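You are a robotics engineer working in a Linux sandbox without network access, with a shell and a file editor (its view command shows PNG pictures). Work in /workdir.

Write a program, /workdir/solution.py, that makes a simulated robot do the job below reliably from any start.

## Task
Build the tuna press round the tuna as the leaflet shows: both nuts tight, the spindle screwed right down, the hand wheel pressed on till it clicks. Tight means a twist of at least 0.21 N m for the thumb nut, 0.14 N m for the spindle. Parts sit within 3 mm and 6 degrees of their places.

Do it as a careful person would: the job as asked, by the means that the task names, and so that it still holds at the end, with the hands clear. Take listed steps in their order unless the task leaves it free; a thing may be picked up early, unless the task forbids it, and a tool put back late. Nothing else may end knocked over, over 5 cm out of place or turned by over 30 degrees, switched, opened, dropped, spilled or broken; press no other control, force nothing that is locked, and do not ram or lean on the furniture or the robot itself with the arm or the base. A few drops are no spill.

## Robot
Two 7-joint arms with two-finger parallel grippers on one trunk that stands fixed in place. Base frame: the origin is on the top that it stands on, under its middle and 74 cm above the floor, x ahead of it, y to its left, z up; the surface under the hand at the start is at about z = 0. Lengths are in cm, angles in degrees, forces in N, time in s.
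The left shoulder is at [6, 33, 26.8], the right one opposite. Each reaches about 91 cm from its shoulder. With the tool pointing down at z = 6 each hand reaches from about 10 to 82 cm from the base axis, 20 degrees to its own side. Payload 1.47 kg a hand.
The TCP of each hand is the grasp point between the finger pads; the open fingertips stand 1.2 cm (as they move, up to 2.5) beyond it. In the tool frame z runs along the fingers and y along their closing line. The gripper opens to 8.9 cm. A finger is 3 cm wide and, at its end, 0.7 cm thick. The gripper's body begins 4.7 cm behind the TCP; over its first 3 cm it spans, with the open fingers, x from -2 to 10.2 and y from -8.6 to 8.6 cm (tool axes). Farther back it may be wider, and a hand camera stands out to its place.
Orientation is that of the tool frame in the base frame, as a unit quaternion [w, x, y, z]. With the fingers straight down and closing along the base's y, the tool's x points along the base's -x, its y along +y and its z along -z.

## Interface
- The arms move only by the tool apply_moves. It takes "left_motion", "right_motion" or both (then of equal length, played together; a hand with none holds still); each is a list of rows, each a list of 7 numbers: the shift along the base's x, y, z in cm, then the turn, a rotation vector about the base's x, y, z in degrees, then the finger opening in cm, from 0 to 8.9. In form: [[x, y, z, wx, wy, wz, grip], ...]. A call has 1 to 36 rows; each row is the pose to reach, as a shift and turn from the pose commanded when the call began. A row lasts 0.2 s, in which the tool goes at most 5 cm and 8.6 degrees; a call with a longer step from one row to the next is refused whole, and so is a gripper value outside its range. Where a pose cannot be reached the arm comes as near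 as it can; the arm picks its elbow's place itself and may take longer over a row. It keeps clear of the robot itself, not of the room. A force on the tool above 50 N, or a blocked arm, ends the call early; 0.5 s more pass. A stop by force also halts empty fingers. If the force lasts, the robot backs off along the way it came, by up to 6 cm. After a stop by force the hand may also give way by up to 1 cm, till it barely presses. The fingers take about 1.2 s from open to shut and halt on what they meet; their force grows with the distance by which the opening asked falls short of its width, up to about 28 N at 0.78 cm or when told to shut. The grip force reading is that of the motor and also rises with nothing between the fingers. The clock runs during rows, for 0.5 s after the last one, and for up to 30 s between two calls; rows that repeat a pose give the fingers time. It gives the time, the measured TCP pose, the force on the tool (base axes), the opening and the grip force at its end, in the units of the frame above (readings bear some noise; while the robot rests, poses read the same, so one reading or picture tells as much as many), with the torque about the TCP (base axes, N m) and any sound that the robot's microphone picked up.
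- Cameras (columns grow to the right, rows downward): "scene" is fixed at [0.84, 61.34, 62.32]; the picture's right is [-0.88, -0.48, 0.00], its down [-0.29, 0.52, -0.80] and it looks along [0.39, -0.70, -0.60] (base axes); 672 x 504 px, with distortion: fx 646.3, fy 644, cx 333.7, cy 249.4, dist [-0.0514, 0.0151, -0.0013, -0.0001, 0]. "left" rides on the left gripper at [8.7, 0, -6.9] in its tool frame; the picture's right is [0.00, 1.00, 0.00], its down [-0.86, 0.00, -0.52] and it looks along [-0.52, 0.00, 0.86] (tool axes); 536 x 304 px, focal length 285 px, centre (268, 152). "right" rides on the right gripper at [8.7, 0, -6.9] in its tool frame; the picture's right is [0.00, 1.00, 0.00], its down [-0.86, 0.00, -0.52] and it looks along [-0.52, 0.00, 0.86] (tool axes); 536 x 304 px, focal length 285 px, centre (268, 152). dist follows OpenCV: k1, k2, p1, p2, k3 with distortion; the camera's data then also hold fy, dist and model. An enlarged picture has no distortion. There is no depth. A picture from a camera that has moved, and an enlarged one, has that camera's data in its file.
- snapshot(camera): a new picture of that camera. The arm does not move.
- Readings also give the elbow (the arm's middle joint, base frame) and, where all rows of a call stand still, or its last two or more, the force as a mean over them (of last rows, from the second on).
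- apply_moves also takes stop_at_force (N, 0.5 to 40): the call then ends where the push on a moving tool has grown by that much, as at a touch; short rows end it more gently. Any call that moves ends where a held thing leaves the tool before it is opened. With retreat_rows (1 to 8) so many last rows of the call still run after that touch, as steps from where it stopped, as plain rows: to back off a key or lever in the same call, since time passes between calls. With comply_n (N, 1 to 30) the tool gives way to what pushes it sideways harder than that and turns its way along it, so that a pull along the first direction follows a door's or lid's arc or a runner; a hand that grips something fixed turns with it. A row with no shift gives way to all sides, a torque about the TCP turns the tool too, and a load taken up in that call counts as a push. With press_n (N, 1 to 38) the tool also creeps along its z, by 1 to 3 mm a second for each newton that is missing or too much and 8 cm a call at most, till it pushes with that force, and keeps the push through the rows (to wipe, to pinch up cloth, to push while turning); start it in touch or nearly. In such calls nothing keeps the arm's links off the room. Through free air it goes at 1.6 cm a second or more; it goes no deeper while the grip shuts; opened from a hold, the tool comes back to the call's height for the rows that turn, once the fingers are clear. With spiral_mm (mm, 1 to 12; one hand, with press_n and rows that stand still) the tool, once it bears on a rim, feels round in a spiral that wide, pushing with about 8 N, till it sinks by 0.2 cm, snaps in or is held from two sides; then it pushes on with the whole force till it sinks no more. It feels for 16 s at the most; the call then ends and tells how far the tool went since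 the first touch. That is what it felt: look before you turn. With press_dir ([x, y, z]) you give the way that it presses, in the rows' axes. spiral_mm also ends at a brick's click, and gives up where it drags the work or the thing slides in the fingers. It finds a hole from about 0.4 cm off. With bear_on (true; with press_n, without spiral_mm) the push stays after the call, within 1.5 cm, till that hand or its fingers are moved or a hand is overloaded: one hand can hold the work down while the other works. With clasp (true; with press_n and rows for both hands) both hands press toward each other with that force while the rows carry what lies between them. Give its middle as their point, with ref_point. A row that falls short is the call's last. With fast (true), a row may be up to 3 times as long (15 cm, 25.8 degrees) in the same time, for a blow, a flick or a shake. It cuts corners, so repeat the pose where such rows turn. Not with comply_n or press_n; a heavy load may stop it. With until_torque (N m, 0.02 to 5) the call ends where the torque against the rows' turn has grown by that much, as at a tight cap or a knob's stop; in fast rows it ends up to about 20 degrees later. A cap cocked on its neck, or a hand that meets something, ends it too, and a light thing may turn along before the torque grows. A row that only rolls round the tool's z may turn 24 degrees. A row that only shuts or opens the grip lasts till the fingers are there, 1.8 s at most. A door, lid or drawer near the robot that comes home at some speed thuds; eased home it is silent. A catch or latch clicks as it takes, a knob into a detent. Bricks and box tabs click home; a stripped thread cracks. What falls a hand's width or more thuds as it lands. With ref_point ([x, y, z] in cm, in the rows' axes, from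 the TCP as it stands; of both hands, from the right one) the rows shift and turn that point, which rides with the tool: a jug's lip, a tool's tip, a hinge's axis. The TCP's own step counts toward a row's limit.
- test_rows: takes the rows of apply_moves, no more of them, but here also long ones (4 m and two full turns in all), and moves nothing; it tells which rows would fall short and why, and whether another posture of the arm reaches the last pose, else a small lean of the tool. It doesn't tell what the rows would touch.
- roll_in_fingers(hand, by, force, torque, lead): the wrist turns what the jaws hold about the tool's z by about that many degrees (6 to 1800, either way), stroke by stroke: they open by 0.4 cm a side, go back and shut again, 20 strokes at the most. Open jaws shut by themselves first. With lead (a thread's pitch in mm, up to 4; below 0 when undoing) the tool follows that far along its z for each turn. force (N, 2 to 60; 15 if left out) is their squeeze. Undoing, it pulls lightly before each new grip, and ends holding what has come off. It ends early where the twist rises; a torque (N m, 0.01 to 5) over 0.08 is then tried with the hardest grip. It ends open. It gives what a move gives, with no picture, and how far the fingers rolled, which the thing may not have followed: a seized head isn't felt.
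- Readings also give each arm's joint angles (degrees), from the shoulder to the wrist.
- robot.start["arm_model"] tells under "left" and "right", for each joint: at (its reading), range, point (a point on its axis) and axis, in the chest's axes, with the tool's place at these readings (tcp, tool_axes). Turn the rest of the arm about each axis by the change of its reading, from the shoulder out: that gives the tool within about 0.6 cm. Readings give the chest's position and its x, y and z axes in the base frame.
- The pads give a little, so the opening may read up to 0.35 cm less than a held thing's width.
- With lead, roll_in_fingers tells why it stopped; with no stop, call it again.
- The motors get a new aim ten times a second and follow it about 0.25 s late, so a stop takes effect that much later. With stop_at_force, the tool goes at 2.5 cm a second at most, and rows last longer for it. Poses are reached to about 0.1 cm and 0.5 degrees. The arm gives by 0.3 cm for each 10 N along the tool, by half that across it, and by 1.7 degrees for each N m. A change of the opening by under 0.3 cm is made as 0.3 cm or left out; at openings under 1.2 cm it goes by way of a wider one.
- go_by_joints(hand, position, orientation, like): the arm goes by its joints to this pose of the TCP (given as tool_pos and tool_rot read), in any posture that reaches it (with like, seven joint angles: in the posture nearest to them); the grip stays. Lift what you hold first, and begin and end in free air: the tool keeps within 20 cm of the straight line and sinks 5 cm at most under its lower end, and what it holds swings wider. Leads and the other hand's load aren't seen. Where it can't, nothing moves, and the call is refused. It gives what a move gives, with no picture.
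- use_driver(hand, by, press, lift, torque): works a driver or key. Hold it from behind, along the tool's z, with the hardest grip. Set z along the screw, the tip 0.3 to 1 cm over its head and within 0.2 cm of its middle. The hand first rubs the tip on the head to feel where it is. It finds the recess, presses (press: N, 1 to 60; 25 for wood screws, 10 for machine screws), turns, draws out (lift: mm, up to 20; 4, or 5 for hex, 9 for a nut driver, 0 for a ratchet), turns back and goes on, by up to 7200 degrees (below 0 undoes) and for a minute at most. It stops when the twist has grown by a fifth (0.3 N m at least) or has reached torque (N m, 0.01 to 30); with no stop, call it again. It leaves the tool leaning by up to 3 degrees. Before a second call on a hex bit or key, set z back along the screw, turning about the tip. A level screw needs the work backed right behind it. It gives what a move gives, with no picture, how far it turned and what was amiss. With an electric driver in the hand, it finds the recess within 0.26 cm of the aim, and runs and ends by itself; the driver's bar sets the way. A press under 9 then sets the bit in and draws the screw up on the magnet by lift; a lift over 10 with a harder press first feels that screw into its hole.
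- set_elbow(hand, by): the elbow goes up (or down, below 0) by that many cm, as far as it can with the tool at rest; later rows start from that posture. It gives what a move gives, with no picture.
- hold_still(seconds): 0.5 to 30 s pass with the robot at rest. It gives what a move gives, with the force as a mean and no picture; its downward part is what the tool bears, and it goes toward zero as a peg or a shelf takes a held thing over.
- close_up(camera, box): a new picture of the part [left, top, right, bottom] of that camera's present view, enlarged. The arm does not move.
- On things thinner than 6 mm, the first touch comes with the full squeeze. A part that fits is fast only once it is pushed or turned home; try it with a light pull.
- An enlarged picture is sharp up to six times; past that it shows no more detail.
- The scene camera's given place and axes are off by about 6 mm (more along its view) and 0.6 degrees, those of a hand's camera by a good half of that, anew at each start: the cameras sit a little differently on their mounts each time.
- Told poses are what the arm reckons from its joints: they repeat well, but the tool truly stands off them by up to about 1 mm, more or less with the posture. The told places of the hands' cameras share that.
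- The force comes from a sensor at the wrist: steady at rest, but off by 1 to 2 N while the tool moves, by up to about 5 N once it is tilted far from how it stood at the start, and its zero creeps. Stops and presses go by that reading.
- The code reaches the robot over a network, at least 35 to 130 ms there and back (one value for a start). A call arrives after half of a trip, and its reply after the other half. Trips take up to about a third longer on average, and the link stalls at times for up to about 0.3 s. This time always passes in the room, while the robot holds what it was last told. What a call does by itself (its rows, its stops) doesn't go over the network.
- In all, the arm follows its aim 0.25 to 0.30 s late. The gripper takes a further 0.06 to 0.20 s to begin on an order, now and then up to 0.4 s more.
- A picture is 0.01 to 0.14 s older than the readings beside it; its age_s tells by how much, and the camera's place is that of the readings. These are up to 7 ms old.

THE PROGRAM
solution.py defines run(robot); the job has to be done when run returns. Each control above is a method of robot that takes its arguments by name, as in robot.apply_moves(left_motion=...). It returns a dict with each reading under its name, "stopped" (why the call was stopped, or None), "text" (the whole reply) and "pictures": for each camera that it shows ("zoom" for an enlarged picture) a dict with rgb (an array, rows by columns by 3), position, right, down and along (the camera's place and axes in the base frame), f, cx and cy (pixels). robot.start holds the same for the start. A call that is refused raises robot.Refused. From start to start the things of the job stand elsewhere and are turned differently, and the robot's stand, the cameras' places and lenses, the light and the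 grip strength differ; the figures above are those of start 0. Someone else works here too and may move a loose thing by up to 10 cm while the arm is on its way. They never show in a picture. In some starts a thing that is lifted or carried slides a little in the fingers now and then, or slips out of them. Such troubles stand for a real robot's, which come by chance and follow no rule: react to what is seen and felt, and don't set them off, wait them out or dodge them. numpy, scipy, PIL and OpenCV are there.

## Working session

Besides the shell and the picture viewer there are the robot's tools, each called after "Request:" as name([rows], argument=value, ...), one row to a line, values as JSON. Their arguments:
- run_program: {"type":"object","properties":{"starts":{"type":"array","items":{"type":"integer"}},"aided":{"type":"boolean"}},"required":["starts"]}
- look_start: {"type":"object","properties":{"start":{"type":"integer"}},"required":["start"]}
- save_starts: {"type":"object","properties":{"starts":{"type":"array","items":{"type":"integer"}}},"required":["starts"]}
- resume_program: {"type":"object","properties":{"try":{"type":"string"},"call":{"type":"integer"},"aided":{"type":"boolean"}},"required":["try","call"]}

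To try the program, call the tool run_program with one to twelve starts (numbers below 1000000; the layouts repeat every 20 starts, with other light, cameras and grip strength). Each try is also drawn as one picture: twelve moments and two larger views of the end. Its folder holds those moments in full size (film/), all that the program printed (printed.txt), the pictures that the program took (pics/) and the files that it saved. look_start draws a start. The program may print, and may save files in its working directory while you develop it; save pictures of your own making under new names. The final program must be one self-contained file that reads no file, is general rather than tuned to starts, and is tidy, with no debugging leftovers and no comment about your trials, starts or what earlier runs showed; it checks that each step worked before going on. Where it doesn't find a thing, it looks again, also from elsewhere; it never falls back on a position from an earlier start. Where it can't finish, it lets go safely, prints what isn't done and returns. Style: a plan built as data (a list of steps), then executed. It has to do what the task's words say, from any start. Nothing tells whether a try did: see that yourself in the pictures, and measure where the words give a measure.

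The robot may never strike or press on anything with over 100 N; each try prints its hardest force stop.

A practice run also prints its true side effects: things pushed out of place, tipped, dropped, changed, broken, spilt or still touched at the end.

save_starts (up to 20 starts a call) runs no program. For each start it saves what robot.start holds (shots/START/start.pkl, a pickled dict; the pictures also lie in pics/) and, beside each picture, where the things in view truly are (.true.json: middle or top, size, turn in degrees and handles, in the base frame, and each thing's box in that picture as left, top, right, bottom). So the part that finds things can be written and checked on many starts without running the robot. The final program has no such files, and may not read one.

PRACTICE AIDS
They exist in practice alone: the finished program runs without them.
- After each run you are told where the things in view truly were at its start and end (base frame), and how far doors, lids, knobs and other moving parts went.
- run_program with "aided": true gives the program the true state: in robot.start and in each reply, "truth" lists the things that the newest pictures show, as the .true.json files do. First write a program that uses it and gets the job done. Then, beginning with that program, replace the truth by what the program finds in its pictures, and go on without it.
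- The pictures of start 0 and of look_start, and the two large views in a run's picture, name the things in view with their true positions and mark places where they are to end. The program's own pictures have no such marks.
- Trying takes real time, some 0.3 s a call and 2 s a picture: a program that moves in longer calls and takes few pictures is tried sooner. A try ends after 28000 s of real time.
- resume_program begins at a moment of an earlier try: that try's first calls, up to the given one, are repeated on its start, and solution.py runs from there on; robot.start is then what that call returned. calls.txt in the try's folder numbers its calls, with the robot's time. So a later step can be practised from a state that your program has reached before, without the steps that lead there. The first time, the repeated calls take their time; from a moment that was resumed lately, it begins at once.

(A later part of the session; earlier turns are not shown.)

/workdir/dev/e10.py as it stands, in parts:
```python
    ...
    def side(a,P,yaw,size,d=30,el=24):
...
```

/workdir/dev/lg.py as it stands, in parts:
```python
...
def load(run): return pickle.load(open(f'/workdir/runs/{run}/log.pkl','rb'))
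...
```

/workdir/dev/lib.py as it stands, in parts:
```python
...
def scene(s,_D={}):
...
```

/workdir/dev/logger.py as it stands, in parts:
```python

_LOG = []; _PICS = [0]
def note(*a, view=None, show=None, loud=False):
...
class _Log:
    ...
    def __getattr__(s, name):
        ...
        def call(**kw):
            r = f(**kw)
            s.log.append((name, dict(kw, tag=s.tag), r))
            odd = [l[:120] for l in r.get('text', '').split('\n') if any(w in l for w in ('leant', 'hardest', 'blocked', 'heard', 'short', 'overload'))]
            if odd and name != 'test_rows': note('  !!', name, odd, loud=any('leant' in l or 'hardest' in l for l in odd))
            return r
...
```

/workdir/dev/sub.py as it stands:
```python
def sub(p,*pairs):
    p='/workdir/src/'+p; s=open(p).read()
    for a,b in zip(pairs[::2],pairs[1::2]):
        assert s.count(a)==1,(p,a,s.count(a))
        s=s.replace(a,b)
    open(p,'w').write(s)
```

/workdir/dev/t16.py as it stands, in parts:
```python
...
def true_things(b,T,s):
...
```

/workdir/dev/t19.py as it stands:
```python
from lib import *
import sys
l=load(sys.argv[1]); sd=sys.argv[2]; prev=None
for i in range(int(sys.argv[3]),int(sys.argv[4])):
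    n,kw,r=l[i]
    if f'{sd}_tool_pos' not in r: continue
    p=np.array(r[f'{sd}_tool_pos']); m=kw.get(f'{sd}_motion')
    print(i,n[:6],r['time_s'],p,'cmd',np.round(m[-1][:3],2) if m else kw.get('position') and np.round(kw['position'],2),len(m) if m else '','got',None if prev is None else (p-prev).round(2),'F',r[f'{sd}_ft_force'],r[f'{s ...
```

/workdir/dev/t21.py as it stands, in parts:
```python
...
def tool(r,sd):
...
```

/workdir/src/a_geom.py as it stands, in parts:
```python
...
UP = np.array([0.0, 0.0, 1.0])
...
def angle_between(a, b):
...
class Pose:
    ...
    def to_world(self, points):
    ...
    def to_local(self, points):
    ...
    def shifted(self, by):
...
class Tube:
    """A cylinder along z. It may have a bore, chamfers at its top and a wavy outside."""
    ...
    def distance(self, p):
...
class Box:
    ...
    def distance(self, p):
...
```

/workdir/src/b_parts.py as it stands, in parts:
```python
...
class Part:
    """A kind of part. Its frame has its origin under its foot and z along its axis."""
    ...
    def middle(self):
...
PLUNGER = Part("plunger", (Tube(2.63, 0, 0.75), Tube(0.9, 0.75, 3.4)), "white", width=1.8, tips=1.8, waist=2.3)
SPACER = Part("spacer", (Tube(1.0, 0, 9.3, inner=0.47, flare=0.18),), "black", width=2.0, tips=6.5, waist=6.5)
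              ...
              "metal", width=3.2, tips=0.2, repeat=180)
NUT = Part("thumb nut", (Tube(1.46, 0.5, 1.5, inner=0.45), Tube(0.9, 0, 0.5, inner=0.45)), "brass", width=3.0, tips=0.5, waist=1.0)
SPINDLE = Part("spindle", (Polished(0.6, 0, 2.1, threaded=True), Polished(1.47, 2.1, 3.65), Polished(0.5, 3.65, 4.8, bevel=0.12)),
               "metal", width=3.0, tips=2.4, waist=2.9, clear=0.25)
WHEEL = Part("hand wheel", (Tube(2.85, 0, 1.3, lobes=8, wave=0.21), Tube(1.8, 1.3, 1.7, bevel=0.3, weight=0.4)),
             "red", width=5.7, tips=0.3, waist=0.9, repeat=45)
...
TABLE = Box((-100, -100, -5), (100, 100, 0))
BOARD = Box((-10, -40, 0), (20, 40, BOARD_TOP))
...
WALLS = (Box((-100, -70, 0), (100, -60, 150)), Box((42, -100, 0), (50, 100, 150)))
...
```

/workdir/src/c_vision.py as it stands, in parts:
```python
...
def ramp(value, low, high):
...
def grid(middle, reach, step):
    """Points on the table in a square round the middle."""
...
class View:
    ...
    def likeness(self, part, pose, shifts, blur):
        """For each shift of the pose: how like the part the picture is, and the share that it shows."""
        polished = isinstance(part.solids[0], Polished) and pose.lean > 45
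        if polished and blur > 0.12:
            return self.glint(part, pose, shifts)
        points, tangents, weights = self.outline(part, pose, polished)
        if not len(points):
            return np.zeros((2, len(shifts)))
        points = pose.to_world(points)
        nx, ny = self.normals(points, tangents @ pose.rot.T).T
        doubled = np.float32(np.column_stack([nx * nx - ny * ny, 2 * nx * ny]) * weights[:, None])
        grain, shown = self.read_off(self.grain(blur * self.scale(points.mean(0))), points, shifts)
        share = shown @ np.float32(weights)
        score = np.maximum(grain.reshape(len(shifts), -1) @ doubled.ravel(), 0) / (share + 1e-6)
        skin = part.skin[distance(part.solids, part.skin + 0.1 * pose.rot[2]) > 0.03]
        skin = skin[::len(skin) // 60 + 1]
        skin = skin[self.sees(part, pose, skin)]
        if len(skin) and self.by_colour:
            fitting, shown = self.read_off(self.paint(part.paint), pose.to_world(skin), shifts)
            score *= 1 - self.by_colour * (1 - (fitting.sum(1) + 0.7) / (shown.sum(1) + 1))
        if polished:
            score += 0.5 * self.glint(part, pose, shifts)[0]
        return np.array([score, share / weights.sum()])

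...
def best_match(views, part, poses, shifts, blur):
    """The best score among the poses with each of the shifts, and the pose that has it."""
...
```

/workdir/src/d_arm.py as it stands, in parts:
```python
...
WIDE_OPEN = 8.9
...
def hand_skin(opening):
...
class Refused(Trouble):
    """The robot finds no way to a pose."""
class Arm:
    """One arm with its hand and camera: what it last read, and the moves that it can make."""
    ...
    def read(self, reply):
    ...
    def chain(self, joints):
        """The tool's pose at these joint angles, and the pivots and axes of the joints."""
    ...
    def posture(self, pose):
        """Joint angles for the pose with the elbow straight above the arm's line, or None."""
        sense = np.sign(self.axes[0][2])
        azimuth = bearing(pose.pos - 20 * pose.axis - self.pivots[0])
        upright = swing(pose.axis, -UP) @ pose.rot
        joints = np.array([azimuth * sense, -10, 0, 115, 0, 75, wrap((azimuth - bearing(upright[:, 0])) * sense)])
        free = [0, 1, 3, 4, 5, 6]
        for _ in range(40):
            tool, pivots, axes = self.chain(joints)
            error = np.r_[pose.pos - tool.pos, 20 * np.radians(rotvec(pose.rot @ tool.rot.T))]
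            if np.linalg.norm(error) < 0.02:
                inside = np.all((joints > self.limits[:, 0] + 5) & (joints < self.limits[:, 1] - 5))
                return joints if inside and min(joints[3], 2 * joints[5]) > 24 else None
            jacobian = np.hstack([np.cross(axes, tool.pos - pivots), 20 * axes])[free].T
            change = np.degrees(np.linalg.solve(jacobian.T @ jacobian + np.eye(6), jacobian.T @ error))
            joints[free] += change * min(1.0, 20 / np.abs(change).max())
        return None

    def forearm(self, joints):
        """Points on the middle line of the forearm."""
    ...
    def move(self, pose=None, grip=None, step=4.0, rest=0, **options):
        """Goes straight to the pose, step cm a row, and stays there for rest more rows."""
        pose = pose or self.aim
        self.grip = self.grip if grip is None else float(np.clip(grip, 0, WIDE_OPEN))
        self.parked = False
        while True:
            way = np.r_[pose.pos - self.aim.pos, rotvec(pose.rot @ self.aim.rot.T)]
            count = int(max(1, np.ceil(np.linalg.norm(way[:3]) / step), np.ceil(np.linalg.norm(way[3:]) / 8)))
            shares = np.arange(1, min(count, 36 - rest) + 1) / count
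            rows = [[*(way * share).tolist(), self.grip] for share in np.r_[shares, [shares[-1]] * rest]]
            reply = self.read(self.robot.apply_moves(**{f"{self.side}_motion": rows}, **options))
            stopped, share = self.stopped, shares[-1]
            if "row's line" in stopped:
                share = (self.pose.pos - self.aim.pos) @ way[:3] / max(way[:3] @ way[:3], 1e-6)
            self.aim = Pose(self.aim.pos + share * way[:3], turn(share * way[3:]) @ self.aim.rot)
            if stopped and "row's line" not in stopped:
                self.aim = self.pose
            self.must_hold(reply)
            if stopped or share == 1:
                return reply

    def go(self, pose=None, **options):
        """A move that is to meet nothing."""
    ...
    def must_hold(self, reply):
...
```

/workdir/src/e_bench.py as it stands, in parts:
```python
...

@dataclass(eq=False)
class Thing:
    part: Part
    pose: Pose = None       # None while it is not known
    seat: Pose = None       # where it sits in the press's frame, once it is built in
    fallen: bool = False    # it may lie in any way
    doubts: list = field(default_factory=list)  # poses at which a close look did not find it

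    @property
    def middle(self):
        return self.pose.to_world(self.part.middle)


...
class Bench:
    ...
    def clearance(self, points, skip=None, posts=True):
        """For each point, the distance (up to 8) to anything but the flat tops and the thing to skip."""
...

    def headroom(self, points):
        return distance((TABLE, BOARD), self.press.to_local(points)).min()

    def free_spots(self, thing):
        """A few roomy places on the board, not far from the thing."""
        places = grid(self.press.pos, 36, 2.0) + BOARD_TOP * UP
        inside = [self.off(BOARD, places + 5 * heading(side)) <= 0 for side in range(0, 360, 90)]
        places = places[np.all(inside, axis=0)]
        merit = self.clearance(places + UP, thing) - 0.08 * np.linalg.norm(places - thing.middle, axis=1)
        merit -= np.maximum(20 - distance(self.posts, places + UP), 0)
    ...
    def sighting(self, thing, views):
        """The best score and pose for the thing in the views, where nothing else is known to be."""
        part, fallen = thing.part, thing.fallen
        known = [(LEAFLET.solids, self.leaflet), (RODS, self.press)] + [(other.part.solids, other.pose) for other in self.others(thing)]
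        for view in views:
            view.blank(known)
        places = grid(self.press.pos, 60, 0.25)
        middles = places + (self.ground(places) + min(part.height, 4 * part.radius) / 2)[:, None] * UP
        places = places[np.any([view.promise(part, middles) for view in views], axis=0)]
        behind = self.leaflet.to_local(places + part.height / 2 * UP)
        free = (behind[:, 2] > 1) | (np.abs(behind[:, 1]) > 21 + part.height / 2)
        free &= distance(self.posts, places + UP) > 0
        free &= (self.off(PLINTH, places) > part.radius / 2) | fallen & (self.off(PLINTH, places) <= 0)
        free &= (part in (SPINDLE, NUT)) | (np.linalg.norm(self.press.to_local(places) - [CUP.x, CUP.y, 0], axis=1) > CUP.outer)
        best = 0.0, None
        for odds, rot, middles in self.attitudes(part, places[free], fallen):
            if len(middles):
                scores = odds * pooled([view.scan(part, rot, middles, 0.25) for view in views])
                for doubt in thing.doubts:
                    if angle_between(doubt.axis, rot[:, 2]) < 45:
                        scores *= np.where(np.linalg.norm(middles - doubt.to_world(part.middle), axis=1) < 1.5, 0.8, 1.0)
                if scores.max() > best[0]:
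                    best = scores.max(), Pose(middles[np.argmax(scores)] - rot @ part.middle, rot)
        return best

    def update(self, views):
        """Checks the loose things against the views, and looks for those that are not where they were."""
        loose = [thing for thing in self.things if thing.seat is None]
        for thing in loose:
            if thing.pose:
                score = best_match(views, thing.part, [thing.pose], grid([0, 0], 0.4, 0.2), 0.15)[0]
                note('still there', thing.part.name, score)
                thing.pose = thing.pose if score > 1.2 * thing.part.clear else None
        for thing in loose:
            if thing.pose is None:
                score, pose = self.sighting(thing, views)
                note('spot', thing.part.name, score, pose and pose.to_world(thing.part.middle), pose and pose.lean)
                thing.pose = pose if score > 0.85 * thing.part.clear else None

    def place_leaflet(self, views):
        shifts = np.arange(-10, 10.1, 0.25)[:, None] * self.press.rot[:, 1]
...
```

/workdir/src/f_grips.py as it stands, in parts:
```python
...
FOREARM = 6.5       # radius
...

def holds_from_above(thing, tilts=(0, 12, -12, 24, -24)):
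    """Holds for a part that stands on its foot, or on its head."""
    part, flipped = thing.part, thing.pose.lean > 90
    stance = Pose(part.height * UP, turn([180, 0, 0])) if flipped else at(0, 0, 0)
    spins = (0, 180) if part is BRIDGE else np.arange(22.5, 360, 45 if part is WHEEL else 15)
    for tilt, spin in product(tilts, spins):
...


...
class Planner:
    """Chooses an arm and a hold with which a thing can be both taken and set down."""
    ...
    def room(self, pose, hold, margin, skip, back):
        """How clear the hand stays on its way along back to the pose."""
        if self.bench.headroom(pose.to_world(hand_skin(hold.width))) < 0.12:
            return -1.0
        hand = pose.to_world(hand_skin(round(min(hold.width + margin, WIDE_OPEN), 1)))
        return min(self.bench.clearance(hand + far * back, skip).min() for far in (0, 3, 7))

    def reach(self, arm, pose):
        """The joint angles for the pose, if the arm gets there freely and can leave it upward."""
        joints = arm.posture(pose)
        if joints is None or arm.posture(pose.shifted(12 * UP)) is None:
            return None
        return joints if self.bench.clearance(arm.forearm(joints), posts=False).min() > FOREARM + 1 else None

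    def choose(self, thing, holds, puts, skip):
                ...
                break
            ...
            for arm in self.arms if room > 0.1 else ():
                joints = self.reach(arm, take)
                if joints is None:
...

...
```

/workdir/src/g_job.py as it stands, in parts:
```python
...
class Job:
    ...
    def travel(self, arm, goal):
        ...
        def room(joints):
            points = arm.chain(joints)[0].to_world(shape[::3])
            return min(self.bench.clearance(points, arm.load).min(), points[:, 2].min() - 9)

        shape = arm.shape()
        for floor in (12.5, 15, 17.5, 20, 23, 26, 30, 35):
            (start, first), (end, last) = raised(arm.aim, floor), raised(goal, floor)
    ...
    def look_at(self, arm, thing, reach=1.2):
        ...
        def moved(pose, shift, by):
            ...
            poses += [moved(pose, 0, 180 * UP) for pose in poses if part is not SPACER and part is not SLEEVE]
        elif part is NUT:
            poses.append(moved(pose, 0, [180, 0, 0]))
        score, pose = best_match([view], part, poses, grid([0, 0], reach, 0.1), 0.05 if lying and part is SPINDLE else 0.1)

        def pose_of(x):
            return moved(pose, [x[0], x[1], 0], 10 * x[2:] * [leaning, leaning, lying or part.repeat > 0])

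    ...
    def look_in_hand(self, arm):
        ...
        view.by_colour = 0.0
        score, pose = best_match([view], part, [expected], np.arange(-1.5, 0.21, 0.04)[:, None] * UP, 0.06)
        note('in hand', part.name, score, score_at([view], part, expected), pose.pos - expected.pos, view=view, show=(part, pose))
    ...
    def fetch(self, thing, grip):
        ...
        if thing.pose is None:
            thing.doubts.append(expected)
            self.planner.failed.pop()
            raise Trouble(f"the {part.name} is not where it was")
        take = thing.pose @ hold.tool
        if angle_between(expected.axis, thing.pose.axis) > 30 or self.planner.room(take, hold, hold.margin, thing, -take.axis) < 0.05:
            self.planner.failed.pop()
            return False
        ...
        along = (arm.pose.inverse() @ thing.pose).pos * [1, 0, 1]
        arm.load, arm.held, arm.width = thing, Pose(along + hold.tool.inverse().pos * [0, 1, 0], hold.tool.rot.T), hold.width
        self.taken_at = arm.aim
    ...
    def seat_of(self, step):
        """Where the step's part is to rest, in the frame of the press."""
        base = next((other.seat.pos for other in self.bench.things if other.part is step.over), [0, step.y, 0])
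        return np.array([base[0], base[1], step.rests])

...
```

View /tmp/m.png

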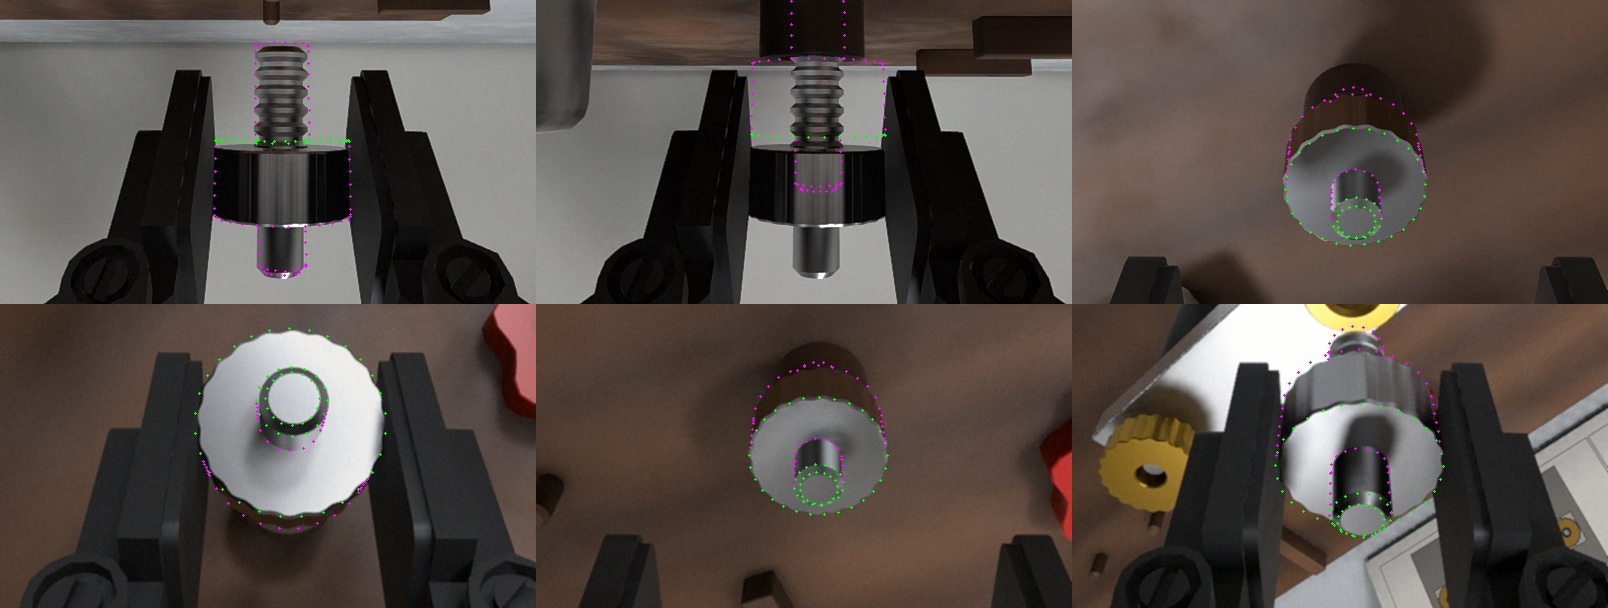

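```bash
cd /workdir/dev; python - <<'EOF'
from sub import sub
sub('c_vision.py','''        polished = isinstance(part.solids[0], Polished) and pose.lean > 45
''','''        polished = isinstance(part.solids[0], Polished) and max(pose.lean, angle_between(pose.axis, self.camera.pos - pose.pos)) > 50
''')
sub('b_parts.py','''NUT = Part("thumb nut", (Tube(1.46, 0.5, 1.5, inner=0.45), Tube(0.9, 0, 0.5, inner=0.45)), "brass",''','''BOSS = Part("boss under a thumb nut", (Tube(0.9, 0, 0.5, inner=0.6),), "any", clear=0.34)
NUT = Part("thumb nut", (Tube(1.46, 0.5, 1.5, inner=0.45), *BOSS.solids), "brass",''')
sub('g_job.py','''        elif part is NUT:
            poses.append(moved(pose, 0, [180, 0, 0]))
        score, pose''','''        elif part is NUT:
            over = pose if pose.lean > 90 else moved(pose, 0, [180, 0, 0])
            over = best_match([view], part, [over], grid([0, 0], reach, 0.1), 0.1)[1]
            boss = best_match([view], BOSS, [over], grid([0, 0], 0.1, 0.05), 0.05)[0]
            poses = [over if boss > BOSS.clear else moved(over, 0, [180, 0, 0])]
        score, pose''',
'np.arange(-1.5, 0.21, 0.04)[:, None] * UP, 0.06)','np.arange(-1.1, 0.5, 0.04)[:, None] * UP, 0.06)',
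'''        return np.array([base[0], base[1], step.rests])''','''        return np.array([0.6 * base[0], 0.6 * base[1] + step.y, step.rests])''',
'''if other.part is step.over), [0, step.y, 0])''','''if other.part is step.over), [0, 0])''',
'''"""Where the step's part is to rest, in the frame of the press."""''','''"""Where the step's part is to rest, in the frame of the press. It follows the part under it only part of the way."""''',
'''            return min(self.bench.clearance(points, arm.load).min(), points[:, 2].min() - 9)

        shape = arm.shape()
''','''            return min(self.bench.clearance(points, arm.load).min(), points[:, 2].min() - 9, self.bench.elbow_room(arm, joints) + 2)

        if arm.posture(goal) is None:
            raise Refused(f"the {arm.side} hand does not reach {goal.pos.round(1)}")
        shape = arm.shape()
''',
'''            thing.doubts.append(expected)
''','''            thing.doubts.append(expected)
''',
'''        if angle_between(expected.axis, thing.pose.axis) > 30 or self.planner.room(take, hold, hold.margin, thing, -take.axis) < 0.05:
''','''        if (angle_between(expected.axis, thing.pose.axis) > 30 or arm.posture(take) is None
                or self.planner.room(take, hold, hold.margin, thing, -take.axis) < 0.05):
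''',
'''        arm.load, arm.held, arm.width = thing,''','''        thing.trail = [thing.middle, grip.spot]
        arm.load, arm.held, arm.width = thing,''')
sub('d_arm.py','''return joints if inside and min(joints[3], 2 * joints[5]) > 24 else None''','''return joints if inside and 24 < joints[3] < 171 and joints[5] > 12 else None''',
'''        while True:
            way =''','''        for _ in range(8):
            way =''','''            self.must_hold(reply)
            if stopped or share == 1:
                return reply
''','''            self.must_hold(reply)
            if "left the tool" not in stopped and (stopped or share == 1):
                break
        return reply
''')
sub('e_bench.py','''    def headroom(self, points):
        return distance((TABLE, BOARD), self.press.to_local(points)).min()
''','''    def headroom(self, points):
        """How far the points are from the table and from the board, taken a little larger."""
        board = Box(np.add(BOARD.low, [-0.25, -0.25, 0]), np.add(BOARD.high, [0.25, 0.25, 0]))
        return distance((TABLE, board), self.press.to_local(points)).min()

    def elbow_room(self, arm, joints):
        """By how much the elbow is farther from the walls than it needs to be."""
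        return distance(WALLS, self.press.to_local(arm.forearm(joints)[0])) - ELBOW
''','''    doubts: list = field(default_factory=list)  # poses at which a close look did not find it
''','''    doubts: list = field(default_factory=list)  # poses at which a close look did not find it
    trail: list = field(default_factory=list)   # places near which it is likely to be, if it is lost
''','''                for doubt in thing.doubts:
''','''                if thing.trail:
                    scores *= 1 - 0.3 * ramp(np.linalg.norm(middles[:, None, :2] - np.array(thing.trail)[:, :2], axis=2).min(1), 14, 24)
                for doubt in thing.doubts:
''','''                thing.pose = pose if score > 0.85 * thing.part.clear else None
''','''                thing.pose = pose if score > 0.85 * thing.part.clear else None
                thing.trail = thing.trail or [thing.middle] * (score > 1.5 * thing.part.clear)
''','''

@dataclass(eq=False)
class Thing:''','''
ELBOW = 15.5        # from the middle of an elbow to a wall, with a margin


@dataclass(eq=False)
class Thing:''')
sub('f_grips.py','''        if self.bench.headroom(pose.to_world(hand_skin(hold.width))) < 0.12:
            return -1.0
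        hand = pose.to_world(hand_skin(round(min(hold.width + margin, WIDE_OPEN), 1)))
''','''        hand = pose.to_world(hand_skin(round(min(hold.width + margin, WIDE_OPEN), 1)))
        if min(self.bench.headroom(hand), self.bench.headroom(pose.to_world(hand_skin(hold.width)))) < 0.12:
            return -1.0
''','''    def reach(self, arm, pose):
        """The joint angles for the pose, if the arm gets there freely and can leave it upward."""
        joints = arm.posture(pose)
        if joints is None or arm.posture(pose.shifted(12 * UP)) is None:
            return None
        return joints if self.bench.clearance(arm.forearm(joints), posts=False).min() > FOREARM + 1 else None
''','''    def reach(self, arm, pose, back=0.0):
        """The joint angles for the pose, if the arm is free there, above it, and back along the tool."""
        for shift in (12 * UP, -back * pose.axis, 0)[::1 if back else 2]:
            joints = arm.posture(pose.shifted(shift))
            if joints is None or self.bench.elbow_room(arm, joints) < 0:
                return None
        return joints if self.bench.clearance(arm.forearm(joints), posts=False).min() > FOREARM + 1 else None
''','''joints = self.reach(arm, take)''','''joints = self.reach(arm, take, 9.0 if hold.tilt else 0.0)''')
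s=open('logger.py').read()
s=s.replace("for w in ('leant', 'hardest', 'blocked', 'heard', 'short', 'overload'))]","for w in ('leant', 'hardest', 'blocked', 'heard', 'short', 'overload')) and l not in _SEEN]\n            _SEEN.update(l for l in odd if 'hardest' in l)")
s=s.replace("_LOG = []; _PICS = [0]","_LOG = []; _SEEN = set()")
open('logger.py','w').write(s)
EOF
cat t16.py; export OMP_NUM_THREADS=1; (timeout 560 python t16.py 0 > /tmp/o0.txt &  timeout 560 python t16.py 1 > /tmp/o1.txt; wait); cat /tmp/o0.txt /tmp/o1.txt | cut -c1-260
```

```text
from lib import *
import time,sys
B=pickle.load(open('bear.pkl','rb'))
ORDER=[(DISH,0,4.2),(BLOCK,0,4.6),(TUNA,0,6.7),(SLEEVE,0,4.6),(PLUNGER,0,9.7),(SPACER,8,4.2),(SPACER,-8,4.2),(BRIDGE,0,13.5),(NUT,8,14.7),(NUT,-8,14.7),(SPINDLE,0,13.2),(WHEEL,0,16.75)]
def true_things(b,T,s):
    for t in T:
        if t['name'] in NAMES:
            part=NAMES[t['name']]; c=np.array(t['centre'])
            rot=turn((90 if part is BRIDGE else 0)*UP) if t['tilt']<5 else swing(UP,heading(B[s])) if t['tilt']==90 else turn([180,0,0]) if t['tilt']>170 else turn([0,t['tilt'],0])
            b.things.append(Thing(part,Pose(c-rot@part.middle,rot)))
def desc(pl,th,g):
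    take=th.pose@g.hold.tool; put=setting_down(th.part,g.hold.tool.inverse(),g.turned,g.spot)
    tl=lambda p:np.degrees(np.arcsin(p.rot[2,0]))
    r1=pl.room(take,g.hold,g.hold.margin,th,-take.axis); r2=pl.room(put,g.hold,1,th,UP)
    return f"{th.part.name.split()[-1][:5]}:{g.arm.side[0].upper()}"+(f"t{tl(take):.0f}" if abs(tl(take))>1 else '')+(f"[{r1:.1f}]" if r1<1 else '')+(f">{r2:.1f}" if r2<.5 else '')
if __name__=='__main__':
  for s in range(int(sys.argv[1]),20,2):
    b,vs,T,_=scene(s); b.place_leaflet(vs); true_things(b,T,s)
    class Rb: start=pickle.load(open('survey.pkl','rb'))[s]['start']
    arms=[Arm(Rb,'left'),Arm(Rb,'right')]
    for a in arms: a.press=b.press
    pl=Planner(b,arms); o=[]; t0=time.time()
    for part,y,z in ORDER:
        th=[t for t in b.things if t.part is part and t.seat is None][0]
        try:
            while th.pose.lean>TOPPLED:
                g=pl.for_turning(th,th) or pl.for_freeing(th); o.append('*'+desc(pl,th,g)+(f'w{g.hold.width:.1f}@{b.press.to_local(g.spot)[:2].round()}' if not g.hold.tilt else '')); th.pose=setting_down(part,g.hold.tool.inverse(),g.turned,g.spot)@g.hold.tool.inverse()
                if len(o)>18: break
            g=pl.for_building_in(th,[0,y,z],part in(NUT,SPINDLE))
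            if not g:
                g=pl.for_shifting(th); o.append('*'+desc(pl,th,g)+f'@{b.press.to_local(g.spot)[:2].round()}'); th.pose=setting_down(part,g.hold.tool.inverse(),g.turned,g.spot)@g.hold.tool.inverse()
                g=pl.for_building_in(th,[0,y,z],part in(NUT,SPINDLE))
            o.append(desc(pl,th,g))
        except AttributeError as e: o.append('FAIL '+part.name)
        th.seat=at(0,y,z,90); th.pose=b.press@th.seat
    print(s,' '.join(x for x in o if x[0] in '*F' or 't' in x.split(':')[1] or '[' in x),f'{time.time()-t0:.0f}s',flush=True)
0 *spind:Rt50[0.6] 2s
2 sleev:Lt-11 *spind:R[0.2]w4.8@[14.  4.] *spind:Rt50 2s
4 *spind:Lw2.9@[14. 14.] *spind:Lt50 2s
6 sleev:Lt-16 plung:Lt-12 *nut:Lt12@[ 14. -10.] *spind:R[0.7]w1.0@[ 14. -10.] *spind:Lt-35[0.4] 4s
8 plung:Lt-12 1s
10 *spind:Rt50[0.1] 1s
12 FAIL plunger *nut:Rt12@[ 14. -10.] *spind:Rw1.2@[ 14. -10.] *spind:Lt42 4s
14 plung:Lt-12 *nut:Rt50 *nut:Rt50[0.7] *spind:Rt50 3s
16 *nut:Rt-12@[  4. -34.] *spind:Rt50 2s
18 *spind:Rt-35[0.6] 1s
1 sleev:Lt-18 *nut:Rt-12>0.5@[14.  2.] 3s
3 sleev:Lt-20 plung:Rt-12 FAIL thumb nut *spind:Rt-35[1.0] 3s
5 plung:Lt-12 2s
7 sleev:Lt16 *nut:Lt12@[14. 14.] *spind:Rt-35 3s
9 *nut:Lt12@[14. 14.] *nut:Rt-12>0.5@[14.  2.] *spind:R[0.7]w2.9@[14.  2.] *spind:Rt-35[0.3] 4s
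11 block:Lt-24[0.8]>0.1 *nut:Lt12@[14.  4.] *spind:Rt50[0.3] 3s
13 *spind:L[0.7]w2.9@[14. -8.] *spind:Lt50 3s
15 plung:Lt-24[0.4] *spind:Lw4.8@[ 14. -10.] *spind:Lt50 3s
17 plung:Rt-12 *spind:Rw4.8@[ 14. -10.] *spind:Rt42 2s
19 plung:Lt-24 *nut:Rt-12>0.5@[ 14. -10.] *spind:Rt50 3s
```

```bash
cd /workdir/dev; sed -i 's/24 < joints\[3\] < 171/24 < joints[3] < 173.5/' ../src/d_arm.py; cat > t29.py <<'EOF'
from t16 import *
for s,part in((12,PLUNGER),(3,NUT)):
    b,vs,T,_=scene(s); b.place_leaflet(vs); true_things(b,T,s)
    class Rb: start=pickle.load(open('survey.pkl','rb'))[s]['start']
    arms=[Arm(Rb,'left'),Arm(Rb,'right')]
    for a in arms: a.press=b.press
    pl=Planner(b,arms)
    print(s,b.press.pos,[(t.part.name,t.middle.round(1).tolist()) for t in b.things if t.part in(PLUNGER,NUT,SPACER,SPINDLE,WHEEL)])
    for th in [t for t in b.things if t.part is part]:
      for tilt in (0,12,-12,24,-24):
        o=[]
        for h in holds_from_above(th,(tilt,)):
            take=th.pose@h.tool; r=pl.room(take,h,h.margin,th,-take.axis)
            if r>.1:
                for a in arms:
                    J=[a.posture(take.shifted(d)) for d in (0,12*UP,-9*take.axis)]
                    if J[0] is not None: o.append(f"{a.side[0]}{take.yaw:.0f}[{r:.1f}]"+'/'.join('-' if j is None else f'{j[3]:.0f}' for j in J)+f" e{b.elbow_room(a,J[0]):.0f} f{b.clearance(a.forearm(J[0]),posts=False).min():.0f}")
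        print('  ',th.middle,tilt,len(o),' | '.join(o[::max(1,len(o)//4)]))
EOF
python t29.py
```

```text
12 [26.  2.  0.] [('plunger', [18.4, -33.1, 2.9]), ('spacer', [35.0, -23.0, 5.9]), ('spacer', [35.0, -29.0, 5.9]), ('thumb nut', [26.4, -28.9, 2.0]), ('thumb nut', [29.7, -34.0, 2.0]), ('spindle', [33.4, -18.6, 2.7]), ('hand wheel', [37.4, 0.9, 2.1])]
   [ 18.4 -33.1   2.9] 0 0 
   [ 18.4 -33.1   2.9] 12 0 
   [ 18.4 -33.1   2.9] -12 0 
   [ 18.4 -33.1   2.9] 24 0 
   [ 18.4 -33.1   2.9] -24 1 l-8[0.3]42/-/- e37 f8
3 [26. -3.  0.] [('plunger', [27.2, -39.5, 2.9]), ('spacer', [35.0, -28.0, 5.9]), ('spacer', [35.0, -34.0, 5.9]), ('thumb nut', [23.9, -29.8, 2.0]), ('thumb nut', [18.7, -32.3, 2.0]), ('spindle', [36.4, -16.6, 2.7]), ('hand wheel', [44.2, -10.3, 2.1])]
   [ 23.9 -29.8   2. ] 0 12 l23[0.5]77/71/73 e40 f8 | l68[0.9]77/71/73 e40 f8 | l-128[0.5]77/71/73 e40 f8 | l-38[0.5]77/71/73 e40 f8
   [ 23.9 -29.8   2. ] 12 6 l128[0.5]50/29/- e38 f8 | l142[0.6]55/41/- e38 f8 | l158[0.4]61/50/45 e38 f8 | l-128[1.3]88/83/89 e39 f8 | l-112[1.3]92/87/93 e39 f8 | l-98[0.5]94/90/97 e40 f8
   [ 23.9 -29.8   2. ] -12 7 l38[2.6]84/78/82 e38 f8 | l52[2.2]88/83/89 e39 f8 | l68[1.3]92/87/93 e39 f8 | l82[0.5]94/90/97 e40 f8 | l-67[0.2]47/-/- e38 f8 | l-53[0.5]50/29/- e38 f8 | l-38[0.6]55/41/- e38 f8
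   [ 23.9 -29.8   2. ] 24 13 r128[0.7]171/162/161 e15 f8 | l172[0.8]51/37/- e35 f8 | l-142[1.3]87/84/88 e37 f8 | r-128[1.8]167/158/156 e13 f8 | l-98[0.9]105/103/113 e40 f8
   [ 23.9 -29.8   2. ] -24 9 l38[1.3]87/83/88 e37 f8 | l53[1.8]95/92/98 e38 f8 | l68[1.2]100/99/107 e39 f8 | l82[0.9]105/103/113 e40 f8 | r-38[0.6]168/159/158 e15 f8
   [ 18.7 -32.3   2. ] 0 0 
   [ 18.7 -32.3   2. ] 12 0 
   [ 18.7 -32.3   2. ] -12 0 
   [ 18.7 -32.3   2. ] 24 0 
   [ 18.7 -32.3   2. ] -24 1 l-8[0.5]48/32/- e37 f8
```

```bash
cd /workdir/dev; grep -E "nut|refused|TROUBLE" ../runs/018_start3/dbg.txt | cut -c1-160 | head -20; python - <<'EOF'
from PIL import Image
im=Image.open('/workdir/shots/12/pics/000_scene.png') if __import__('os').path.exists('/workdir/shots/12/pics/000_scene.png') else None
print(im)
import glob; print(glob.glob('/workdir/shots/12/*'),glob.glob('/workdir/shots/12/pics/*'))
EOF
python t19.py 018_start3 left 333 350 | cut -c1-150; ls ../runs/018_start3/film
```

```text
  71 spot thumb nut 0.69 [23.78 -29.68 1.95] 0.00
  71 spot thumb nut 0.58 [18.53 -32.18 1.95] 0.00
 101 TROUBLE the drain block is not where it was
 126 still there thumb nut 0.66
 126 still there thumb nut 0.57
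 302 fetch thumb nut left tilt 0 width 3.00 yaw 7.63 to [-0.00 8.00 15.45]
 308 look thumb nut 0.70 [24.02 -29.74 1.95] 0.00 90.13
 318 in hand thumb nut 0.48 0.47 [0.00 0.00 0.02]
 331 look thumb nut 0.66 [26.02 5.04 15.45] 0.00 127.68
 331 SEAT thumb nut [0.01 7.97 14.70]
 331 fetch thumb nut right tilt -24 width 3.00 yaw 7.63 to [14.00 1.97 1.20]
 337 look thumb nut 0.67 [18.72 -32.31 1.95] 0.00 90.13
 351 fetch thumb nut left tilt 0 width 3.00 yaw -150.10 to [0.00 -8.00 15.45]
 358 look thumb nut 0.69 [40.04 -0.94 1.96] 0.10 172.40
 368 in hand thumb nut 0.55 0.00 [0.00 0.00 -0.46]
 381 look thumb nut 0.68 [26.03 -10.94 15.45] 0.00 -172.47
 381 SEAT thumb nut [-0.02 -8.01 14.70]
 401 TROUBLE the spindle is not where it was
 460 TROUBLE the spindle is not where it was
 499 TROUBLE the spindle is not where it was
<PIL.PngImagePlugin.PngImageFile image mode=RGB size=672x504 at 0x7F004556D6A0>
['/workdir/shots/12/start.pkl', '/workdir/shots/12/pics'] ['/workdir/shots/12/pics/000_scene.png', '/workdir/shots/12/pics/000_left.json', '/workdir/shots/12/pics/000_left.png', '/workdir/shots/12/pics/000_scene.json', '/workdir/shots/12/pics/000_scene.true.json', '/workdir/shots/12/pics/000_right.true.json', '/workdir/shots/12/pics/000_right.png', '/workdir/shots/12/pics/000_left.true.json', '/workdir/shots/12/pics/000_right.json']
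333 go_by_ 691.5 [36.01 39.98 36.03] cmd [36. 40. 36.]  got None F [-0.6, -0.5, 0.7] 4.03 
334 go_by_ 693.6 [36.   39.99 36.03] cmd [ 21.09 -31.84  15.06]  got [-0.01  0.01  0.  ] F [-0.5, -0.5, 0.6] 4.03 
335 apply_ 694.8 [36.   39.99 36.04] cmd None  got [0.   0.   0.01] F [-0.7, -0.5, 0.5] 4.03 
336 hold_s 695.9 [36.01 39.99 36.03] cmd None  got [ 0.01  0.   -0.01] F [-0.7, -0.5, 0.6] 4.03 
338 apply_ 696.8 [36.   39.99 36.04] cmd None  got [-0.01  0.    0.01] F [-0.8, -0.6, 0.5] 4.03 
339 apply_ 698.6 [36.   39.99 36.04] cmd None  got [0. 0. 0.] F [-0.7, -0.5, 0.5] 4.03 
340 apply_ 700.2 [36.01 39.99 36.03] cmd None  got [ 0.01  0.   -0.01] F [-0.7, -0.5, 0.5] 4.03 
341 hold_s 701.3 [36.01 39.99 36.03] cmd None  got [0. 0. 0.] F [-0.7, -0.4, 0.6] 4.03 
342 apply_ 702.5 [36.01 39.99 36.03] cmd None  got [0. 0. 0.] F [-0.8, -0.4, 0.5] 4.03 
343 apply_ 704.0 [36.01 39.99 36.03] cmd None  got [0. 0. 0.] F [-0.8, -0.5, 0.6] 4.03 
344 go_by_ 706.8 [36.01 39.98 36.03] cmd [40.03 -0.21 15.75]  got [ 0.   -0.01  0.  ] F [-0.7, -0.5, 0.6] 4.03 
345 apply_ 709.0 [36.01 39.99 36.03] cmd None  got [0.   0.01 0.  ] F [-0.7, -0.4, 0.5] 4.03 
346 hold_s 710.1 [36.01 39.99 36.03] cmd None  got [0. 0. 0.] F [-0.7, -0.5, 0.6] 4.03 
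347 apply_ 711.5 [36.   39.99 36.03] cmd None  got [-0.01  0.    0.  ] F [-0.7, -0.4, 0.5] 4.03 
348 apply_ 712.7 [36.   39.99 36.03] cmd None  got [0. 0. 0.] F [-0.8, -0.5, 0.4] 4.03 
349 apply_ 715.6 [36.01 39.99 36.04] cmd None  got [0.01 0.   0.01] F [-0.7, -0.4, 0.4] 4.03 stopped in row 10 (right hand): the force on the tool cha
00_0s.png
01_37s.png
02_74s.png
03_126s.png
04_177s.png
05_252s.png
06_351s.png
07_492s.png
08_745s.png
09_905s.png
10_1059s.png
11_1189s.png
```

```bash
cd /workdir/dev; python - <<'EOF'
from lib import *
l=load('018_start3')
for i in range(333,345):
    r=l[i][2]
    if 'right_tool_pos' in r: print(i,r['right_tool_pos'],r['right_joint angles'],r['right_elbow'],r['stopped'])
class Rb: start=l[0][2]
a=Arm(Rb,'right')
for i in (334,340):
    a.read(l[i][2]); 
    import inspect
    print(a.chain(a.joints)[0].pos, a.posture(a.pose))
import glob,os
for d in sorted(glob.glob('/workdir/runs/01*')):
    try: l=load(os.path.basename(d))
    except: continue
    m=max((r[s+'_joint angles'][3],i,s) for i,(n,k,r) in enumerate(l) for s in('left','right') if s+'_joint angles' in r)
    if m[0]>165: print(d[-12:],m)
EOF
```

```text
333 [41.12, -45.89, 43.98] [-19.8, -16.2, -0.3, 98.5, -0.1, 97.7, -20.1] [3.0, -32.01, 56.41] None
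334 [21.04, -31.78, 15.04] [5.3, -40.2, 0.4, 162.7, -0.6, 81.4, -1.6] [-8.81, -34.3, 52.6] None
335 [21.06, -31.79, 8.5] [5.2, -30.2, 0.5, 168.9, -0.6, 65.4, -1.5] [-4.09, -33.88, 54.8] None
336 [21.06, -31.79, 8.53] [5.2, -30.4, 0.5, 169.0, -0.6, 65.4, -1.5] [-4.29, -33.91, 54.7] None
338 [20.4, -32.13, 6.56] [4.8, -27.9, 0.2, 171.5, -1.0, 60.4, -1.7] [-3.09, -33.72, 55.11] None
339 [19.43, -32.2, 4.45] [4.7, -25.0, 0.2, 174.3, -1.2, 54.7, -1.6] [-1.59, -33.61, 55.61] None
340 [19.43, -32.2, 4.45] [4.7, -25.0, 0.2, 174.3, -1.2, 54.7, -1.7] [-1.59, -33.61, 55.61] None
341 [19.43, -32.2, 4.45] [4.7, -25.0, 0.2, 174.3, -1.2, 54.7, -1.7] [-1.59, -33.61, 55.61] None
342 [19.46, -32.2, 6.44] [4.8, -30.4, 0.2, 173.3, -1.1, 61.0, -1.9] [-4.3, -33.8, 54.72] None
343 [19.46, -32.24, 15.81] [4.8, -45.4, 0.2, 164.2, -0.9, 85.2, -2.3] [-11.11, -34.39, 51.1] None
344 [40.0, -0.28, 15.82] [49.6, 19.0, 1.5, 103.5, -15.6, 77.3, -32.7] [15.3, -21.9, 52.77] None
[ 21.05 -31.8   15.07] [  5.73 -40.15   0.   162.72  -0.75  81.37  -1.37]
[ 19.42 -32.2    4.45] None
/014_start14 (173.1, 25, 'left')
s/016_start1 (169.9, 301, 'right')
s/017_start1 (172.8, 306, 'right')
s/017_start2 (166.7, 103, 'left')
s/017_start5 (173.6, 316, 'right')
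/018_start14 (174.4, 298, 'right')
s/018_start2 (166.7, 105, 'left')
s/018_start3 (174.3, 341, 'right')
s/018_start4 (175.0, 469, 'right')
s/018_start6 (175.1, 310, 'right')
s/018_start7 (174.3, 308, 'right')
s/018_start9 (176.0, 358, 'right')
```

View /workdir/shots/12/pics/000_scene.png

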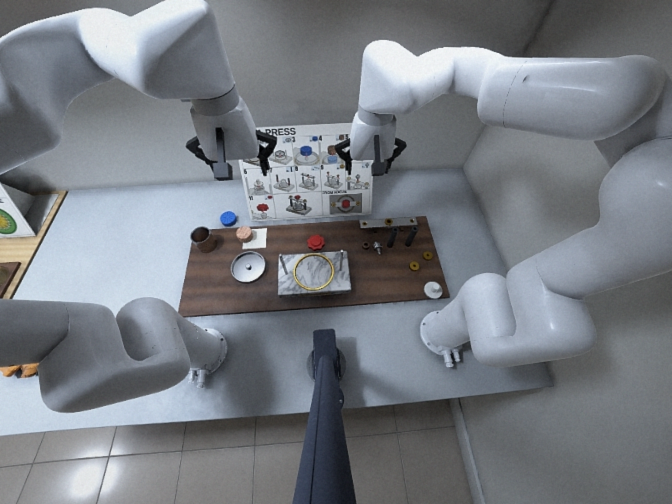

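```bash
cd /workdir/dev; python - <<'EOF'
from sub import sub
sub('d_arm.py','inside and 24 < joints[3] < 173.5 and joints[5] > 12','inside and joints[3] > 24 and joints[5] > 12')
sub('e_bench.py','''        """By how much the elbow is farther from the walls than it needs to be."""
        return distance(WALLS, self.press.to_local(arm.forearm(joints)[0])) - ELBOW
''','''        """By how much the elbow is farther from the walls than it needs to be. Tightly folded, it may swing out."""
        return distance(WALLS, self.press.to_local(arm.forearm(joints)[0])) - ELBOW - max(joints[3] - 165, 0) / 3
''')
EOF
export OMP_NUM_THREADS=1; (timeout 560 python t16.py 0 > /tmp/o0.txt &  timeout 560 python t16.py 1 > /tmp/o1.txt; wait); cat /tmp/o0.txt /tmp/o1.txt | cut -c1-260; python t29.py | cut -c1-200 | grep -v " 0 $"
```

```text
0 *spind:Rt50[0.6] 2s
2 sleev:Lt-11 *spind:R[0.2]w4.8@[14.  4.] *spind:Rt50 2s
4 *spind:Lw2.9@[14. 14.] *spind:Lt50 2s
6 sleev:Lt-16 plung:Lt-12 *nut:Rt-12>0.5@[ 14. -10.] *spind:R[0.7]w1.0@[ 14. -10.] *spind:Lt-35[0.4] 4s
8 plung:Lt-12 1s
10 *spind:Rt50[0.1] 1s
12 plung:Rt-24[0.3] *spind:Rw1.2@[ 14. -10.] *spind:Lt42 3s
14 plung:Lt-12 *nut:Rt50 *nut:Rt50[0.7] *spind:Rt50 2s
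16 *spind:Rt50 1s
18 *spind:Rt-35[0.6] 1s
1 sleev:Lt-18 *nut:Rt-12@[  2. -34.] 3s
3 sleev:Lt-20 plung:Rt-12 *nut:Rt-24[0.5]@[14.  2.] *spind:Rt-35[1.0] 3s
5 plung:Lt-12 2s
7 sleev:Lt16 *nut:Rt-12@[  2. -34.] *spind:Rt-35 2s
9 *nut:Rt-12>0.5@[14.  2.] *nut:Rt-12@[  2. -34.] *spind:R[0.7]w2.9@[14.  2.] *spind:Rt-35[0.3] 4s
11 block:Lt-24[0.8]>0.1 *nut:Rt-12@[14.  4.] *spind:Rt50[0.3] 2s
13 *spind:L[0.7]w2.9@[14. -8.] *spind:Lt50 3s
15 plung:Rt-24[0.4] *spind:Lw4.8@[ 14. -10.] *spind:Lt50 3s
17 plung:Rt-12 *spind:Rw4.8@[ 14. -10.] *spind:Rt42 2s
19 plung:Lt-24 *nut:Rt-12>0.5@[ 14. -10.] *spind:Rt50 3s
12 [26.  2.  0.] [('plunger', [18.4, -33.1, 2.9]), ('spacer', [35.0, -23.0, 5.9]), ('spacer', [35.0, -29.0, 5.9]), ('thumb nut', [26.4, -28.9, 2.0]), ('thumb nut', [29.7, -34.0, 2.0]), ('spindle', [33
   [ 18.4 -33.1   2.9] -24 2 l-8[0.3]42/-/- e37 f8 | r-8[0.3]174/162/161 e7 f8
3 [26. -3.  0.] [('plunger', [27.2, -39.5, 2.9]), ('spacer', [35.0, -28.0, 5.9]), ('spacer', [35.0, -34.0, 5.9]), ('thumb nut', [23.9, -29.8, 2.0]), ('thumb nut', [18.7, -32.3, 2.0]), ('spindle', [36.
   [ 23.9 -29.8   2. ] 0 12 l23[0.5]77/71/73 e40 f8 | l68[0.9]77/71/73 e40 f8 | l-128[0.5]77/71/73 e40 f8 | l-38[0.5]77/71/73 e40 f8
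   [ 23.9 -29.8   2. ] 12 6 l128[0.5]50/29/- e38 f8 | l142[0.6]55/41/- e38 f8 | l158[0.4]61/50/45 e38 f8 | l-128[1.3]88/83/89 e39 f8 | l-112[1.3]92/87/93 e39 f8 | l-98[0.5]94/90/97 e40 f8
   [ 23.9 -29.8   2. ] -12 8 l38[2.6]84/78/82 e38 f8 | l52[2.2]88/83/89 e39 f8 | l82[0.5]94/90/97 e40 f8 | l-53[0.5]50/29/- e38 f8
   [ 23.9 -29.8   2. ] 24 15 r112[0.4]175/166/166 e13 f8 | r158[0.9]166/157/155 e14 f8 | l-158[0.6]78/73/74 e36 f8 | l-128[1.8]95/92/99 e38 f8 | r-112[1.2]170/161/160 e11 f8
   [ 23.9 -29.8   2. ] -24 11 l38[1.3]87/83/88 e37 f8 | l53[1.8]95/92/98 e38 f8 | l68[1.2]100/99/107 e39 f8 | l82[0.9]105/103/113 e40 f8 | r-67[0.4]175/166/166 e13 f8 | r-38[0.6]168/159/158 e14 f8
   [ 18.7 -32.3   2. ] -24 2 l-8[0.5]48/32/- e37 f8 | r-8[0.5]174/163/162 e12 f8
```

```bash
cd /workdir/dev; sed -i 's/tilts=(0, 12, -12, 24, -24))/tilts=(0, 12, -12, 24, -24, 33, -33))/' ../src/f_grips.py; export OMP_NUM_THREADS=1; (timeout 560 python t6.py 0 > /tmp/o0.txt &  timeout 560 python t6.py 1 > /tmp/o1.txt; wait); cat /tmp/o0.txt /tmp/o1.txt | grep -E "spindle|nut" | cut -c1-220; ./build.sh dev/logger.py; cat build.sh; python -c "import ast;ast.parse(open('/workdir/solution.py').read())"; wc -l ../solution.py
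```

```text
thumb nut 79 63 65 62 66 62 73 70 75 49 77 64 79 70 75 70!14:0.2 72 68 75 70
spindle 47 66 57 74 76 47 53 65 40 58
false spindle 41[11 22  3] 29 30[11 18  3] 35[21 21  1] 32[ 21 -11   1] 26 28 27 34[-10  -2   0] 30[15 23  3]
thumb nut 73 63 67 64 74 65 61 58 66 54 72 68 74 72 83 70 79 78 72 64
spindle 74 72 68 62 59 36 49 53 74 50
false spindle 28 39[21 -9  1] 55[18 15  3] 30[21 20  1] 28 35[21 15  1] 29 26 31[21 16  1] 27
#!/bin/bash
# build.sh [extra dev files...]
cd /workdir; cat src/*.py "$@" > solution.py; python3 -m py_compile solution.py
1596 ../solution.py
```

```bash
cd /workdir/dev; python - <<'EOF'
from sub import sub
sub('e_bench.py','''                thing.trail = thing.trail or [thing.middle] * (score > 1.5 * thing.part.clear)
''','','< 1.5, 0.8, 1.0)','< 1.5, 0.7, 1.0)')
EOF
./build.sh dev/logger.py
```

```text
(no output)
```

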